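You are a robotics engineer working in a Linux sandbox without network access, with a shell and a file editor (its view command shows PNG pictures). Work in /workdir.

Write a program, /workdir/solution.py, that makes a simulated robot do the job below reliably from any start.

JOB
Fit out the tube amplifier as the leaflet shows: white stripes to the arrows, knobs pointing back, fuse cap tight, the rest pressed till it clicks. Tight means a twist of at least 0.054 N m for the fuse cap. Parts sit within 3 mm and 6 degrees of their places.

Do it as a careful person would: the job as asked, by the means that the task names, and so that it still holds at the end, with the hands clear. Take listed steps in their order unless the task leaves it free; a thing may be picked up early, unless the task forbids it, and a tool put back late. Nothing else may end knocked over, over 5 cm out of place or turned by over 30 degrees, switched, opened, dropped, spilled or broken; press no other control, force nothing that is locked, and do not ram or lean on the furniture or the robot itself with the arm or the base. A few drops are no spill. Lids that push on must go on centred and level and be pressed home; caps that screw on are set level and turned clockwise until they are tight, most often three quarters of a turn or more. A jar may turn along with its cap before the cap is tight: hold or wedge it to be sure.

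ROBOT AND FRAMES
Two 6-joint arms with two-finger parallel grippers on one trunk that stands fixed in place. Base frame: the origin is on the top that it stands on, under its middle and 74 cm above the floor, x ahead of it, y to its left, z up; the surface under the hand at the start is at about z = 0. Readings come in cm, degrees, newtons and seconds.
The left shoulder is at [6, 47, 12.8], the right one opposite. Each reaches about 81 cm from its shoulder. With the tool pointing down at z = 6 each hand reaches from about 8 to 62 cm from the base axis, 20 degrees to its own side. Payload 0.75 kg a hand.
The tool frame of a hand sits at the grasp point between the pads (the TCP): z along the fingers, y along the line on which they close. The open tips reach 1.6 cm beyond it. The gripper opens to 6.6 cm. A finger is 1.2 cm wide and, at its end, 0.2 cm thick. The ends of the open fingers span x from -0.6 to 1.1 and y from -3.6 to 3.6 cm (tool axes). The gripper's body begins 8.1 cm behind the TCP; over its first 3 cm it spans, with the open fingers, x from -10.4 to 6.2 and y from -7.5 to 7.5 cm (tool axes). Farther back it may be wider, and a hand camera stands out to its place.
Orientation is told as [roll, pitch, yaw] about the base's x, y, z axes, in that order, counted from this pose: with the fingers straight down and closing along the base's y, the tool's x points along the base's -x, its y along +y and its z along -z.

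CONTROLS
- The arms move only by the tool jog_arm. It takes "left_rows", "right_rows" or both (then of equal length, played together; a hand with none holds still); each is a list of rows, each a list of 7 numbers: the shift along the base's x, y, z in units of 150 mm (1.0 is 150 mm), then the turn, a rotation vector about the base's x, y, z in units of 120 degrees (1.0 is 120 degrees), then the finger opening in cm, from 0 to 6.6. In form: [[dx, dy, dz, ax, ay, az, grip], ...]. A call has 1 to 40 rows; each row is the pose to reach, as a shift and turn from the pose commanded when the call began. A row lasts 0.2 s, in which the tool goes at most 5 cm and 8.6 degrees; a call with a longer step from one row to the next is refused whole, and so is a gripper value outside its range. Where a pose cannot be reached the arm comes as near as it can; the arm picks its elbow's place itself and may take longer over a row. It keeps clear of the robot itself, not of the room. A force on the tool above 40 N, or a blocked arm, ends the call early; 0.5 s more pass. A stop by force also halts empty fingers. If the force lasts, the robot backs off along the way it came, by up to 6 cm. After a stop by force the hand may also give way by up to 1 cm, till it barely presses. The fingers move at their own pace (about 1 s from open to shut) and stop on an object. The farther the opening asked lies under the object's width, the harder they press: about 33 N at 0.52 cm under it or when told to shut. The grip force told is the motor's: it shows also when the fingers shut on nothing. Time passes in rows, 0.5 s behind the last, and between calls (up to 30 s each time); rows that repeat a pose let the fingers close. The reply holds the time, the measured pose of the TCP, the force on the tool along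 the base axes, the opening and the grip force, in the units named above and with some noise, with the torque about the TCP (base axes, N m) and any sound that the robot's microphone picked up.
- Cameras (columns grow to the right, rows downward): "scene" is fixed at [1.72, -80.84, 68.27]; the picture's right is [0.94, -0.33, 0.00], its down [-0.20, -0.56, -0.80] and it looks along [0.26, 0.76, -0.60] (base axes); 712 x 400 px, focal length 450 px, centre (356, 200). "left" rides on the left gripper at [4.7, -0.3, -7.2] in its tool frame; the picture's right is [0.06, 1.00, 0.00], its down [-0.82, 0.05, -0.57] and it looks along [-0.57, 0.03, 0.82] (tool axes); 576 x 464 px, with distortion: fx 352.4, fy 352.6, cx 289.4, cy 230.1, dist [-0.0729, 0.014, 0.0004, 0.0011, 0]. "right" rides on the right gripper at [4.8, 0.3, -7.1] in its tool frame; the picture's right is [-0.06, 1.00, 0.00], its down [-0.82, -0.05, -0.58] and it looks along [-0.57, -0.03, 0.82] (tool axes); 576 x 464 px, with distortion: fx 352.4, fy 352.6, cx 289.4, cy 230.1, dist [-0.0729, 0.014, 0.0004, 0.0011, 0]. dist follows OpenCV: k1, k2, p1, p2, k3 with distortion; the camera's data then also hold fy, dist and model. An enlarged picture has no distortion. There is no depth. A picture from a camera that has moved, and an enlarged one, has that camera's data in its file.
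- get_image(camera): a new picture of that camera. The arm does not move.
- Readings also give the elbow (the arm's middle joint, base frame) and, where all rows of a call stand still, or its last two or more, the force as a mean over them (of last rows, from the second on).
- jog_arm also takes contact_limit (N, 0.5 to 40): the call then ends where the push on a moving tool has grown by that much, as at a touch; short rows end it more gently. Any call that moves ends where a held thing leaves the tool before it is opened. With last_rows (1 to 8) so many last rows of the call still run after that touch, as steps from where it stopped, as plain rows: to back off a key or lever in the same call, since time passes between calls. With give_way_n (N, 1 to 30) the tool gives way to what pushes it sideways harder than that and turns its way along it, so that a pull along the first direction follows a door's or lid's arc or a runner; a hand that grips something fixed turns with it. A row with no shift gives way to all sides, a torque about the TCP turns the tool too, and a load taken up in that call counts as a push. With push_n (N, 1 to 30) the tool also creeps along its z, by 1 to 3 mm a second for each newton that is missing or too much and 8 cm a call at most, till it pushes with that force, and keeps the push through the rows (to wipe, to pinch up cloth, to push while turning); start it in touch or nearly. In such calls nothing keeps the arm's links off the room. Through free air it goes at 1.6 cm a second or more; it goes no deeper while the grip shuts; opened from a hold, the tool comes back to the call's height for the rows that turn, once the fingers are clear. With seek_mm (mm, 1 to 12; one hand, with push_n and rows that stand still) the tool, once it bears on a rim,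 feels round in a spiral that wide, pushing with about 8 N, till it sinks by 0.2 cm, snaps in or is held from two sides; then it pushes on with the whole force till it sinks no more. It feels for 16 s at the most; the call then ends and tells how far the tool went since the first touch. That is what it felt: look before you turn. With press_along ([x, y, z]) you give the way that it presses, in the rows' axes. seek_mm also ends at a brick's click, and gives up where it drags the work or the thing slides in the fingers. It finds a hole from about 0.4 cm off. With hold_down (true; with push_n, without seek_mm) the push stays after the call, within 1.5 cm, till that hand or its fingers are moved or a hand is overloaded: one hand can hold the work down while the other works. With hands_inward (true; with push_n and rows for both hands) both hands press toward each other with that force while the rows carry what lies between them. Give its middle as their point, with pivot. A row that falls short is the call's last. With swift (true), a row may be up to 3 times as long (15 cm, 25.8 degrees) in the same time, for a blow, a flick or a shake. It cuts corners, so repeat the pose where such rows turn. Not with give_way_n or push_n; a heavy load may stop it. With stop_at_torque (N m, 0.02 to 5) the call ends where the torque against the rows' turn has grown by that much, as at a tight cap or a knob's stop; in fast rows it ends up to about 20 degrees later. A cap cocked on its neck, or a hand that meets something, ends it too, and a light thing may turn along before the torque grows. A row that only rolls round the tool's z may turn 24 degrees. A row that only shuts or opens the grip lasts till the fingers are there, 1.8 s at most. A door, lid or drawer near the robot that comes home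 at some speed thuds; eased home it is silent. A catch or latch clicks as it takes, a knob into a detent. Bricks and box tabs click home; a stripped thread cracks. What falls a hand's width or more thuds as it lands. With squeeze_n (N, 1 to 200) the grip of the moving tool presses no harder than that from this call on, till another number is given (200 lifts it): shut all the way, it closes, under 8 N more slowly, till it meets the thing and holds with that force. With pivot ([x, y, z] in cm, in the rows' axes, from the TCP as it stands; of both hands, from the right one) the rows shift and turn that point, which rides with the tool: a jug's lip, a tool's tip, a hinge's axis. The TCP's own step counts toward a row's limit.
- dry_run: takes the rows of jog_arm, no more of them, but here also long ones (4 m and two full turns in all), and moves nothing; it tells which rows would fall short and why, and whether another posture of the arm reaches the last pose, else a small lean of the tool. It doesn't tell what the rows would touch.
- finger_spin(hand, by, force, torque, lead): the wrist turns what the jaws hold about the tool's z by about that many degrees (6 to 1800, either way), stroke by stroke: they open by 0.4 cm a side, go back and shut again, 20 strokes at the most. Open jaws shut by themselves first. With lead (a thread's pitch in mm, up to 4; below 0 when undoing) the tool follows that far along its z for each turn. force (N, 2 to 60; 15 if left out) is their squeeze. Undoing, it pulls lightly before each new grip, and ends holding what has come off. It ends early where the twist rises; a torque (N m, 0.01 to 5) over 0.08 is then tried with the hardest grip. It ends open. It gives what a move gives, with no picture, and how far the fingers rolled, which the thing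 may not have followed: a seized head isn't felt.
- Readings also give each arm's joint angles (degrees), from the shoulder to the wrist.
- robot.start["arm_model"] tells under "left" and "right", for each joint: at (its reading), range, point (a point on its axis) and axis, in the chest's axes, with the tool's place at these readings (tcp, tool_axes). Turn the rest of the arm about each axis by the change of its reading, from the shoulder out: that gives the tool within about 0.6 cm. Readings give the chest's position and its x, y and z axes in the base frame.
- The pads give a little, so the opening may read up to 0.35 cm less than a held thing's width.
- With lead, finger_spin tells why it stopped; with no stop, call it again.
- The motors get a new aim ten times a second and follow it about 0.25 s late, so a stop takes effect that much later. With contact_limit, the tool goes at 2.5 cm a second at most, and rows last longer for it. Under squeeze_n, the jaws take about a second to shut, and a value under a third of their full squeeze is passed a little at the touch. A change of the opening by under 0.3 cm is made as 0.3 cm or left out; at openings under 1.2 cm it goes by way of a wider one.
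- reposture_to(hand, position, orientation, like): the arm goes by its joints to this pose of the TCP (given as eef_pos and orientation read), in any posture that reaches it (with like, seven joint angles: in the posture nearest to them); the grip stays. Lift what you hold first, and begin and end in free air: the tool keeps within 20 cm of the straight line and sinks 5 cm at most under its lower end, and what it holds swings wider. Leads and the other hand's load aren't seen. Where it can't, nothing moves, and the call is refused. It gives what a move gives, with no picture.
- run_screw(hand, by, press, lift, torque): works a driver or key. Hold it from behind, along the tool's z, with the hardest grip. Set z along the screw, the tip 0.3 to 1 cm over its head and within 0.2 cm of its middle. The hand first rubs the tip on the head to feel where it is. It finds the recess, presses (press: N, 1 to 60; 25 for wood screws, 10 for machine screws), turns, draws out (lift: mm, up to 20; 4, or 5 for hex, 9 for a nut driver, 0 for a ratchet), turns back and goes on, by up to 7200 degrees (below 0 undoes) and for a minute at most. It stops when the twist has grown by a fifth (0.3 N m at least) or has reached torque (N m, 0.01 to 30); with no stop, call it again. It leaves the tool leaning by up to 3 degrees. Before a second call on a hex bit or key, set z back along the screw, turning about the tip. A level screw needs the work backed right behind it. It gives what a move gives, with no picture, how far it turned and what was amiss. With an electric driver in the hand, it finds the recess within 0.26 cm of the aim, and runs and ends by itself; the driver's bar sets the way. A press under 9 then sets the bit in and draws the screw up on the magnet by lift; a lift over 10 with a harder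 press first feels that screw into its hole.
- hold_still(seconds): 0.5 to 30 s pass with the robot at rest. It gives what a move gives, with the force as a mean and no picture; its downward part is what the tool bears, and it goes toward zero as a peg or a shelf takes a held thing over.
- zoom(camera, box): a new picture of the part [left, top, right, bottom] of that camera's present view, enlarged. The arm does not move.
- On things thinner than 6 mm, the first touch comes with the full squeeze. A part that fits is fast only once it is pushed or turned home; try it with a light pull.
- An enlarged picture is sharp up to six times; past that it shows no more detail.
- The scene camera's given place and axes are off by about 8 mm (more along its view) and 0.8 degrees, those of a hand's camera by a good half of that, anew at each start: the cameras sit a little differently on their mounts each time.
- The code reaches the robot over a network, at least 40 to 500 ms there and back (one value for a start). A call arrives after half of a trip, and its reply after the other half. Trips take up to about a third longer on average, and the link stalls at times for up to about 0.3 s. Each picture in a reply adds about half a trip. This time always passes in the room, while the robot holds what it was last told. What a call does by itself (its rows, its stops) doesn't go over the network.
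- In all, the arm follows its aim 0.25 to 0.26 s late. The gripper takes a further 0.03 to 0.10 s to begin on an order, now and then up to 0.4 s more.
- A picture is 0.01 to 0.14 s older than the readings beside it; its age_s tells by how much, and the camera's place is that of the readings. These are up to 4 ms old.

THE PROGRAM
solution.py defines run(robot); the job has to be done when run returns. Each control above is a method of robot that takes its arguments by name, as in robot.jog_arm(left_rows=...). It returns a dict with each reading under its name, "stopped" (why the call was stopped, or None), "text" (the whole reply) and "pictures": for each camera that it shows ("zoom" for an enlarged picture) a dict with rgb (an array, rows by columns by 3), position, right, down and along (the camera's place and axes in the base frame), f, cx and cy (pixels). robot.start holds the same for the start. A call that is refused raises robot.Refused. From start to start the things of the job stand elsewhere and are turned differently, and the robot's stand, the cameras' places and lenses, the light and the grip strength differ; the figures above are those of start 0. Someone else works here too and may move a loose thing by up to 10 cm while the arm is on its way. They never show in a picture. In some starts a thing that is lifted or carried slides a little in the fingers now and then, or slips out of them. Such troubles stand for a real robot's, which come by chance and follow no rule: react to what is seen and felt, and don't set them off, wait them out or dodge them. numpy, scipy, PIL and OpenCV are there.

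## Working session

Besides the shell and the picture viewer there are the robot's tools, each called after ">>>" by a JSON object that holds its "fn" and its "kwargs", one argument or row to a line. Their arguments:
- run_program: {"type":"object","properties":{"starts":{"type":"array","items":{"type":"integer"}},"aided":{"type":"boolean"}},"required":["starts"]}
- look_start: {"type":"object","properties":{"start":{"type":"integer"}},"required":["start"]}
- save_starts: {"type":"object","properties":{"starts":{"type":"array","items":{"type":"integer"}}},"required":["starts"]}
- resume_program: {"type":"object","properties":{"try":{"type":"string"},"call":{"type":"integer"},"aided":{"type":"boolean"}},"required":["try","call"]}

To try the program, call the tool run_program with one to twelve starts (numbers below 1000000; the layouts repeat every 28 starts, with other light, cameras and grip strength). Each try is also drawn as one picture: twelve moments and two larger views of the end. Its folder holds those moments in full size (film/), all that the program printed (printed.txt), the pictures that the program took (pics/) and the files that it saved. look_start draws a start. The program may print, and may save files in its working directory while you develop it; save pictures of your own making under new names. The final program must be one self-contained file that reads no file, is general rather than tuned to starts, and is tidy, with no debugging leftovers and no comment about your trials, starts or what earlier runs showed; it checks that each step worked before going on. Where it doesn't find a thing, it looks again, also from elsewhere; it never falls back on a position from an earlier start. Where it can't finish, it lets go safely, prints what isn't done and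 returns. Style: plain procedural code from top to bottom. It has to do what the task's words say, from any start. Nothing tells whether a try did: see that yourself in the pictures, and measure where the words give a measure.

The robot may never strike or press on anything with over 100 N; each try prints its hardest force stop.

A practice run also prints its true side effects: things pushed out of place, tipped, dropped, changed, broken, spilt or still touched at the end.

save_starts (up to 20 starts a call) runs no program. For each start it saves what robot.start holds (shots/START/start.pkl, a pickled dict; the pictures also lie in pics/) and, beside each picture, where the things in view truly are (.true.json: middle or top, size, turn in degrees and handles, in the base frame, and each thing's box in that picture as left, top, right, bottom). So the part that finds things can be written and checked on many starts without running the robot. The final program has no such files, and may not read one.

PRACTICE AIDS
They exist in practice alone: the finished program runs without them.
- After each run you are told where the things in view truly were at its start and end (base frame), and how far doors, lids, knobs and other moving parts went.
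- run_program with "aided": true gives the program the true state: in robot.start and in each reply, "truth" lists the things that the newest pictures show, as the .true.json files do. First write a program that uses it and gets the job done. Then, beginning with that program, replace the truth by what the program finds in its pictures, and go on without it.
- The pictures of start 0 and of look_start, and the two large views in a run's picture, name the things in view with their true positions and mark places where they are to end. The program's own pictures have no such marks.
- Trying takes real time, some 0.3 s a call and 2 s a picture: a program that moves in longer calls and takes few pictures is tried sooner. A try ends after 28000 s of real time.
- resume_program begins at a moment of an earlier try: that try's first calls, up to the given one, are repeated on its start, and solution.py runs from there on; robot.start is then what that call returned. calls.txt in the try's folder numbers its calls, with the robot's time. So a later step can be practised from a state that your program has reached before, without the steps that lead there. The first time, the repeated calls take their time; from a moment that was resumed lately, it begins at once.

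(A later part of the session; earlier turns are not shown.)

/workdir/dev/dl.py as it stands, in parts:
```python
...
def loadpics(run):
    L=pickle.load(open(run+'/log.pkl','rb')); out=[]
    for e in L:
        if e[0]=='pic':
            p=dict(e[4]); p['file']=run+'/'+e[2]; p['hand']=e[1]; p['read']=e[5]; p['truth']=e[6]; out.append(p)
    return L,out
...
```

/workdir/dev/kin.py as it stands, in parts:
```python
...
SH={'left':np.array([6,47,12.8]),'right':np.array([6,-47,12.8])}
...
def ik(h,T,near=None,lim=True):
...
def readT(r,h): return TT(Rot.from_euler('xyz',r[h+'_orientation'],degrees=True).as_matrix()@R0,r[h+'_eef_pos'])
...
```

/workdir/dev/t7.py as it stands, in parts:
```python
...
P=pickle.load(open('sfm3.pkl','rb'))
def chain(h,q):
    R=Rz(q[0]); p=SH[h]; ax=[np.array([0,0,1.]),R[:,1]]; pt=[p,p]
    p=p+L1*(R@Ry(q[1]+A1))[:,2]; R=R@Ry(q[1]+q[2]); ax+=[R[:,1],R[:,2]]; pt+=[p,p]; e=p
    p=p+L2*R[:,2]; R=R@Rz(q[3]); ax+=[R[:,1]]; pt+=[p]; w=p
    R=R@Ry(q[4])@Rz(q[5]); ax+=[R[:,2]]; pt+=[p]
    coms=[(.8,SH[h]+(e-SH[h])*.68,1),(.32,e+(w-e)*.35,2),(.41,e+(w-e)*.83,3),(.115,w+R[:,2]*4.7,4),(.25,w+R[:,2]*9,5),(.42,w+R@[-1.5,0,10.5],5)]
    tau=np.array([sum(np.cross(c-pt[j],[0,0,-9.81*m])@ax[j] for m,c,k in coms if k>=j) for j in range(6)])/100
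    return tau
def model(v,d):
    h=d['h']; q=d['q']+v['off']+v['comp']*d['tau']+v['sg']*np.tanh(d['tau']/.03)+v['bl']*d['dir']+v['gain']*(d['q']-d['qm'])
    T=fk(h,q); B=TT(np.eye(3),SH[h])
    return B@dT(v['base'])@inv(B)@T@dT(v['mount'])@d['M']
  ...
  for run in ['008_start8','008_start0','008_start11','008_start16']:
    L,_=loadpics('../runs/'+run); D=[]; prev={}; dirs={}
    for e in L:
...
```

View /workdir/view/a.png

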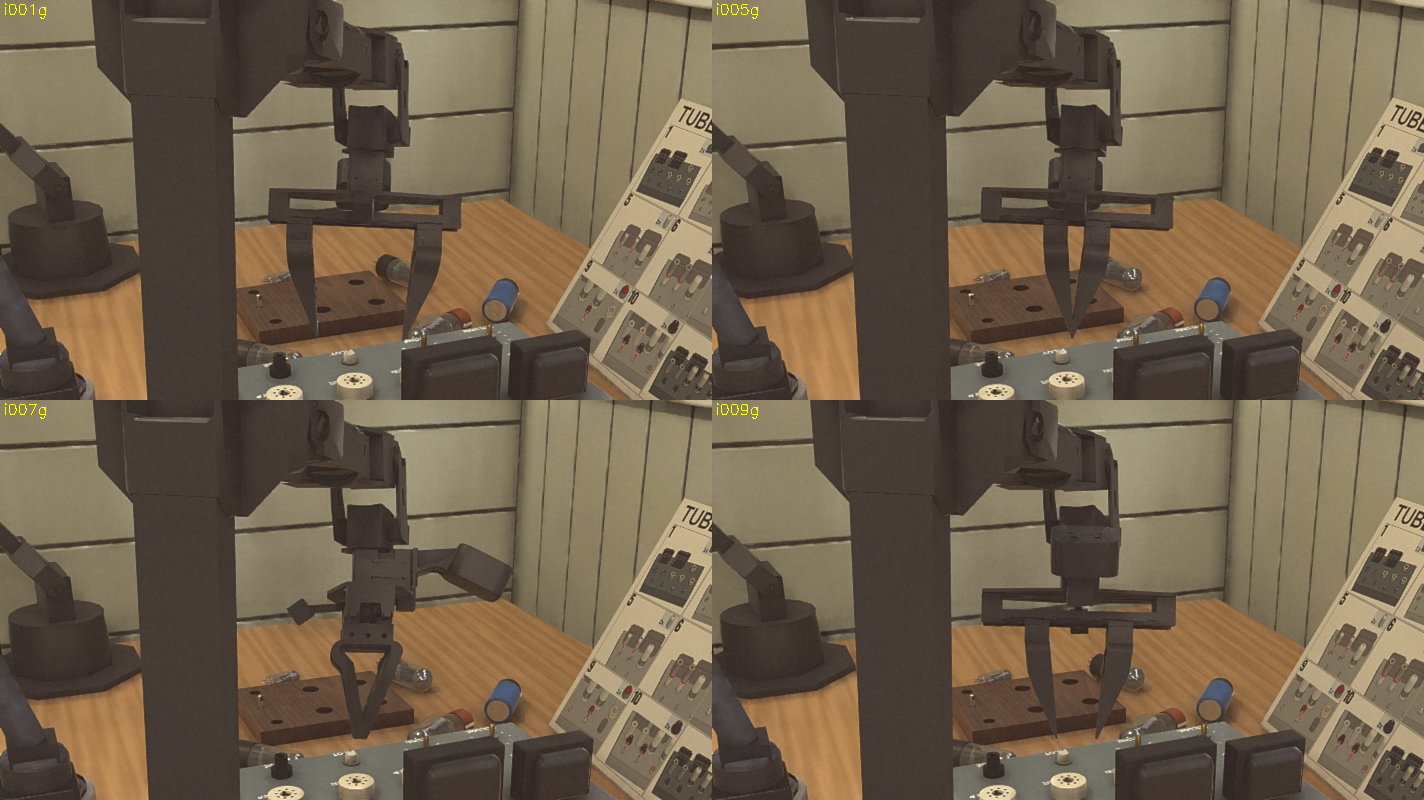

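```bash
cd /workdir/dev && timeout 500 python3 t7.py 2>&1 | tail -45 | cut -c1-330
```

```text
   008_start8 44 rms deg/mm [0.125 0.091 0.099 0.37  0.345 0.343] raw [1.532 1.428 1.63  6.366 8.947 3.577]
   008_start0 44 rms deg/mm [0.067 0.082 0.092 0.364 0.234 0.362] raw [1.472 2.073 1.817 4.432 7.383 5.352]
   008_start11 44 rms deg/mm [0.077 0.09  0.077 0.341 0.324 0.401] raw [1.001 2.389 1.212 3.476 4.935 8.608]
   008_start16 44 rms deg/mm [0.062 0.077 0.097 0.394 0.326 0.468] raw [ 2.427  1.008  4.625  4.615 10.878  5.384]
['off', 'mount', 'comp']
   008_start8 44 rms deg/mm [0.109 0.088 0.088 0.312 0.334 0.256] raw [1.532 1.428 1.63  6.366 8.947 3.577]
   008_start0 44 rms deg/mm [0.056 0.091 0.072 0.387 0.198 0.313] raw [1.472 2.073 1.817 4.432 7.383 5.352]
   008_start11 44 rms deg/mm [0.066 0.094 0.066 0.289 0.304 0.377] raw [1.001 2.389 1.212 3.476 4.935 8.608]
   008_start16 44 rms deg/mm [0.07  0.076 0.085 0.405 0.293 0.454] raw [ 2.427  1.008  4.625  4.615 10.878  5.384]
['off', 'mount', 'comp', 'sg']
   008_start8 44 rms deg/mm [0.107 0.089 0.089 0.294 0.343 0.254] raw [1.532 1.428 1.63  6.366 8.947 3.577]
   008_start0 44 rms deg/mm [0.056 0.093 0.074 0.363 0.196 0.309] raw [1.472 2.073 1.817 4.432 7.383 5.352]
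   008_start11 44 rms deg/mm [0.064 0.095 0.067 0.283 0.295 0.375] raw [1.001 2.389 1.212 3.476 4.935 8.608]
   008_start16 44 rms deg/mm [0.072 0.076 0.083 0.382 0.295 0.453] raw [ 2.427  1.008  4.625  4.615 10.878  5.384]
['off', 'mount', 'comp', 'sg', 'bl']
   008_start8 44 rms deg/mm [0.107 0.09  0.066 0.286 0.345 0.24 ] raw [1.532 1.428 1.63  6.366 8.947 3.577]
       left off[ 0.9  -0.69  1.65 -1.08  2.46  0.5 ] mount[-0.14  0.24  0.08 -0.93  1.43  2.44] comp[-0.    0.02 -0.26  1.24  0.35  0.01] sg[ 0.   -0.03  0.07 -0.1  -0.01  0.04] bl[ 0.02  0.   -0.02 -0.    0.01 -0.06]
       right off[ 0.75 -0.14  0.71 -1.16  0.2   2.16] mount[ 0.25  0.03  0.35 -1.68  0.61  1.67] comp[ 0.    0.01 -0.12  0.57  0.38 -0.02] sg[-0.   -0.    0.03 -0.01  0.02  0.01] bl[ 0.   -0.   -0.01  0.    0.02 -0.04]
   008_start0 44 rms deg/mm [0.054 0.092 0.076 0.356 0.199 0.302] raw [1.472 2.073 1.817 4.432 7.383 5.352]
       left off[ 0.1  -0.35  0.52  0.32  1.47 -1.3 ] mount[  0.21   0.2   -0.21   0.86  -1.09 -10.16] comp[-0.    0.01  0.01  0.8  -0.03 -0.04] sg[ 0.   -0.01  0.02 -0.06  0.08  0.01] bl[ 0.    0.    0.    0.02  0.01 -0.01]
       right off[-0.33 -0.41  0.84  2.7   0.12  1.9 ] mount[ 0.32 -0.06  0.3  -0.02 -2.23  3.74] comp[-0.    0.   -0.18  0.3   0.49  0.04] sg[ 0.   -0.02  0.03  0.04 -0.02  0.  ] bl[ 0.01  0.01  0.02 -0.01  0.01  0.  ]
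   008_start11 44 rms deg/mm [0.065 0.092 0.068 0.273 0.277 0.362] raw [1.001 2.389 1.212 3.476 4.935 8.608]
       left off[-1.47 -0.09  0.18  3.41 -0.64 -0.73] mount[ 0.11  0.59 -0.12 -0.52 -4.48  9.24] comp[ 0.    0.03 -0.03  0.4   0.15 -0.03] sg[ 0.   -0.    0.01  0.06  0.05  0.01] bl[ 0.   -0.    0.01  0.01  0.01 -0.01]
       right off[-0.88 -0.37  0.96  1.59  0.49 -1.42] mount[ 0.14 -0.4  -0.23  0.96  2.24 -3.91] comp[ 0.    0.   -0.23  0.36  0.16 -0.36] sg[-0.   -0.02  0.04 -0.    0.03 -0.02] bl[ 0.01 -0.   -0.03  0.01  0.01 -0.02]
   008_start16 44 rms deg/mm [0.073 0.071 0.07  0.357 0.263 0.437] raw [ 2.427  1.008  4.625  4.615 10.878  5.384]
       left off[-0.3   0.48 -0.49  0.17 -2.3  -4.55] mount[-0.11 -0.14 -0.73  0.36  2.93  5.75] comp[0.   0.01 0.05 0.13 0.35 0.2 ] sg[ 0.    0.02 -0.02 -0.02 -0.    0.02] bl[ 0.01 -0.   -0.01 -0.02  0.01 -0.07]
       right off[-0.35 -0.17  0.25  0.21 -2.51  3.54] mount[-0.13  0.26  0.57  2.47  0.44  6.31] comp[ 0.    0.   -0.04  0.47  0.46 -0.09] sg[ 0.   -0.01  0.01 -0.03 -0.02 -0.05] bl[-0.02 -0.04 -0.06 -0.02 -0.   -0.05]
['off', 'mount', 'comp', 'sg', 'bl', 'base']
   008_start8 44 rms deg/mm [0.09  0.047 0.044 0.188 0.249 0.182] raw [1.532 1.428 1.63  6.366 8.947 3.577]
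   008_start0 44 rms deg/mm [0.036 0.049 0.025 0.188 0.116 0.122] raw [1.472 2.073 1.817 4.432 7.383 5.352]
   008_start11 44 rms deg/mm [0.05  0.061 0.03  0.149 0.149 0.174] raw [1.001 2.389 1.212 3.476 4.935 8.608]
   008_start16 44 rms deg/mm [0.057 0.05  0.04  0.2   0.193 0.197] raw [ 2.427  1.008  4.625  4.615 10.878  5.384]
['off', 'comp', 'sg', 'bl', 'gain', 'base', 'mount']
   008_start8 44 rms deg/mm [0.089 0.044 0.043 0.184 0.246 0.162] raw [1.532 1.428 1.63  6.366 8.947 3.577]
       left off[ 0.5   0.51 -0.49 -0.85  2.81  0.38] comp[ 0.   -0.09  0.18  0.67 -0.64  0.04] sg[-0.    0.02 -0.02 -0.04  0.02  0.01] bl[ 0.01  0.01  0.   -0.01  0.01 -0.04] gain[-0.17  0.47 -0.03  0.48 -0.07 -0.02] base[-0.36  0.18  0.02  9.24  0.92 -3.12] mount[-0.12  0.28  0.06 -0.84  1.43  0.25]
       right off[ 0.64  0.08 -0.37 -1.31  0.36  2.26] comp[-0.   -0.01  0.07  0.13  0.09  0.08] sg[ 0.    0.   -0.01 -0.02  0.01 -0.03] bl[-0.   -0.   -0.01 -0.01  0.   -0.03] gain[-0.06 -0.05 -0.    0.13  0.07 -0.  ] base[-0.11  0.17  0.03  6.17 -1.44 -1.68] mount[ 0.23  0.03  0.36 -1.51  0.68  0.08]
   008_start0 44 rms deg/mm [0.036 0.05  0.025 0.183 0.108 0.121] raw [1.472 2.073 1.817 4.432 7.383 5.352]
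       left off[ 0.13 -0.12 -0.13  0.55  1.54 -1.3 ] comp[ 0.   -0.03  0.13  0.24  0.07 -0.18] sg[ 0.   -0.   -0.01 -0.03  0.06  0.02] bl[ 0.01 -0.01 -0.01  0.01 -0.01  0.01] gain[ 0.03  0.21  0.01  0.02  0.09 -0.01] base[ 0.06  0.29  0.01  5.43 -1.99 -0.8 ] mount[  0.19   0.18  -0.21   0.93  -1.02 -10.85]
       right off[-0.19 -0.21 -0.77  2.29  0.42  1.92] comp[-0.    0.01  0.16  0.12 -0.34 -0.01] sg[ 0.   -0.01 -0.03 -0.01  0.01  0.01] bl[-0.01 -0.01 -0.01 -0.02 -0.01 -0.01] gain[ 0.   -0.02 -0.05  0.03 -0.08  0.01] base[ 0.28  0.4  -0.01  5.53 -1.8  -2.5 ] mount[ 0.34 -0.04  0.31  0.22 -2.25  2.51]
   008_start11 44 rms deg/mm [0.05  0.058 0.024 0.151 0.146 0.164] raw [1.001 2.389 1.212 3.476 4.935 8.608]
       left off[-1.2  -0.41  0.03  3.21 -0.45 -0.87] comp[ 0.    0.05 -0.04  0.49  0.32  0.05] sg[ 0.   -0.02  0.    0.01  0.03 -0.02] bl[-0.  0.  0. -0.  0. -0.] gain[ 0.11 -0.16  0.01  0.18  0.09  0.01] base[ 0.27 -0.2  -0.05 -2.6  -1.9  -2.71] mount[ 0.15  0.58 -0.14 -0.29 -4.52  7.63]
       right off[-0.45  0.19 -0.99  1.18  0.85 -1.37] comp[ 0.    0.01  0.18  0.39 -0.11 -0.08] sg[ 0.    0.01 -0.04 -0.01  0.   -0.05] bl[-0.   -0.01 -0.   -0.   -0.01 -0.01] gain[-0.09  0.15  0.11 -0.02  0.04  0.02] base[ 0.63  0.2  -0.02 -1.19 -2.14 -1.94] mount[ 0.16 -0.35 -0.22  0.87  2.28 -4.37]
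   008_start16 44 rms deg/mm [0.057 0.049 0.041 0.197 0.189 0.187] raw [ 2.427  1.008  4.625  4.615 10.878  5.384]
       left off[-0.02  0.69 -0.84 -0.2  -2.06 -4.68] comp[ 0.   -0.    0.14  0.11 -0.14  0.01] sg[-0.    0.03 -0.03 -0.01  0.01  0.01] bl[-0.01 -0.02 -0.03 -0.01 -0.02 -0.05] gain[ 0.07  0.09 -0.05 -0.13 -0.04  0.  ] base[-0.08 -0.54 -0.   -6.36 -0.05 -2.42] mount[-0.05 -0.12 -0.75  0.48  2.8   4.66]
       right off[-0.1   0.63 -0.52 -0.02 -2.33  3.41] comp[ 0.   -0.09  0.11  0.4   0.61 -0.01] sg[ 0.    0.03 -0.02 -0.   -0.04 -0.02] bl[-0.01 -0.03 -0.06 -0.02 -0.   -0.05] gain[0.03 0.56 0.07 0.14 0.15 0.  ] base[ 0.34  0.16 -0.   -5.34  0.85 -1.4 ] mount[-0.1   0.28  0.54  2.31  0.15  5.79]
```

```bash
cd /workdir/dev && cat > t9.py <<'E'
from dl import *
import re
src=open('t7.py').read(); exec(src[src.index('def chain'):src.index('def model')])
for run in ['008_start8','008_start0','008_start11','008_start16']:
    L,_=loadpics('../runs/'+run); D={h:[] for h in SH}; prev={}
    for e in L:
        if e[0]=='jog':
            h=e[1]; qs=[ik(h,T,lim=False) for T in e[2]]
            qs=([prev[h]] if h in prev else [])+qs; prev[h]=qs[-1]
            d=qs[-1]-qs[0]; qm=ik(h,readT(e[4],h),lim=False)
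            D[h].append((np.degrees(qs[-1]-qm),np.degrees(d),chain(h,qm)))
    for h in SH:
        lag,d,tau=map(np.array,zip(*D[h])); out=[]
        for j in range(6):
            s=abs(d[:,j])>2; A=np.c_[np.ones(s.sum()),np.sign(d[s,j]),tau[s,j]]
            x=np.linalg.lstsq(A,lag[s,j],rcond=None)[0]; out.append(f"[{x[0]:.2f} b{x[1]:.2f} g{x[2]:.2f} e{(A@x-lag[s,j]).std():.2f}]")
        print(run,h,*out)
print(L[-2][0],[k for k in L[-1][4]])
E
python3 t9.py
```

```text
008_start8 left [-0.35 b-0.00 g0.00 e0.70] [1.08 b0.40 g-0.36 e0.81] [22.06 b0.35 g-5.70 e1.36] [0.11 b0.39 g3.53 e0.82] [-1.68 b-0.47 g1.80 e1.31] [-0.28 b0.45 g-31.54 e0.71]
008_start8 right [0.22 b0.27 g0.00 e0.66] [0.84 b0.45 g-0.32 e0.78] [15.62 b0.31 g-3.83 e1.33] [0.02 b0.74 g1.14 e1.29] [-2.24 b-0.13 g2.67 e1.47] [-0.02 b0.17 g-23.68 e1.31]
008_start0 left [-0.18 b0.15 g0.00 e0.65] [0.72 b0.50 g-0.22 e0.79] [23.85 b0.51 g-6.13 e1.25] [0.01 b0.31 g0.44 e1.20] [-2.71 b0.15 g7.05 e1.25] [0.02 b0.39 g-18.96 e0.89]
008_start0 right [0.27 b0.04 g0.00 e0.68] [0.76 b0.47 g-0.30 e0.82] [17.31 b0.58 g-4.35 e0.96] [0.10 b0.49 g-0.85 e1.29] [-1.86 b0.36 g4.42 e1.24] [0.34 b0.11 g-45.65 e0.84]
008_start11 left [-0.39 b0.01 g0.00 e0.58] [0.91 b0.65 g-0.30 e0.75] [0.71 b0.42 g0.09 e1.24] [0.69 b0.41 g-0.92 e0.83] [-1.22 b0.17 g-3.15 e1.49] [-0.16 b0.23 g-2.74 e0.73]
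008_start11 right [0.28 b0.13 g0.00 e0.44] [-0.03 b0.30 g-0.09 e0.50] [11.30 b0.29 g-2.82 e0.67] [-0.53 b0.46 g1.36 e0.95] [-1.31 b-0.12 g1.91 e0.89] [0.27 b0.42 g-30.06 e0.63]
008_start16 left [-0.27 b0.06 g0.00 e0.64] [0.33 b0.71 g-0.19 e0.65] [3.85 b0.46 g-0.80 e1.13] [0.38 b0.45 g-2.89 e1.12] [-1.52 b0.35 g1.78 e1.33] [-0.23 b0.28 g-38.51 e0.84]
008_start16 right [0.15 b0.17 g0.00 e0.44] [0.73 b0.50 g-0.33 e0.90] [17.81 b0.26 g-4.46 e1.34] [-0.31 b0.58 g4.24 e0.77] [-2.02 b0.12 g3.95 e1.38] [0.08 b0.44 g-27.36 e0.56]
jog ['stopped', 'text', 'time_s', 'left_eef_pos', 'left_orientation', 'left_force', 'left_ft_torque', 'left_width', 'left_grip_force', 'left_joint angles', 'left_elbow', 'right_eef_pos', 'right_orientation', 'right_force', 'right_ft_torque', 'right_width', 'right_grip_force', 'right_joint angles', 'right_elbow', "right joints allow a turn about the tool's z of", 'chest position', 'chest axes', 'truth', 'pictures']
```

```bash
cd /workdir && df -h . | tail -1; du -sh runs; ls runs/008_start0/pics | head -5; ls runs/008_start0/pics | wc -l; tail -3 runs/008_start0/calls.txt | cut -c1-250; python3 - <<'E'
import pickle, numpy as np
S=[pickle.load(open(f'shots/{i}/start.pkl','rb')) for i in range(40)]
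print(np.ptp([s['chest position'] for s in S],0), np.ptp([s['chest axes'] for s in S],0).max())
print(S[5]['arm_model']['left'])
print({k:v for k,v in S[5]['pictures']['left'].items() if k!='rgb'})
for h in('left','right'): print(np.min([s[h+'_eef_pos'] for s in S],0),np.max([s[h+'_eef_pos'] for s in S],0))
E
```

```text
/dev/vda        252G  1.9G   80G   3% /
291M	runs
000_left.json
000_left.png
000_right.json
000_right.png
000_scene.json
94
124 211.5 s zoom
125 214.8 s jog_arm
126 216.5 s jog_arm
[0.04 0.03 0.05] 0.0002
{'at': [54.96, 35.95, 0.0, 34.12, 0.07, 111.38, 54.58], 'range': [[-175.0, 175.0], [-104.0, 70.0], [0.0, 0.0], [2.0, 178.0], [-175.0, 175.0], [-105.0, 126.0], [-175.0, 175.0]], 'point': [[6.0, 47.0, -4.8], [6.0, 47.0, 0.0], [6.0, 47.0, 0.0], [18.88, 28.63, 20.79], [29.67, 13.23, 27.61], [35.07, 5.54, 31.02], [34.91, 5.75, 20.55]], 'axis': [[0.0, 0.0, -1.0], [0.8188, 0.5741, 0.0], [0.0, 0.0, 0.0], [0.8188, 0.5741, 0.0], [-0.5397, 0.7698, -0.3408], [0.819, 0.5737, -0.0012], [0.0155, -0.0201, 0.9997]], 'slides': [False, False, False, False, False, False, False], 'tcp': [34.77, 5.94, 11.05], 'tool_axes': [[-0.9999, 0.0063, 0.0148], [0.0066, 0.9998, 0.02], [-0.0147, 0.0201, -0.9997]]}
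{'position': array([30.13,  5.59, 31.  ]), 'right': array([-0.0533,  0.9984,  0.0224]), 'down': array([0.8254, 0.0314, 0.5637]), 'along': array([ 0.562 ,  0.0485, -0.8257]), 'f': 352.4, 'cx': 289.4, 'cy': 230.1, 'fy': 352.6, 'dist': array([-0.0729,  0.014 ,  0.0004,  0.0011,  0.    ]), 'model': 'radial', 'age_s': 0.046}
[26.64  1.39 23.83] [35.07 46.88 32.47]
[ 26.14 -38.67  23.79] [39.65 -0.88 32.72]
```

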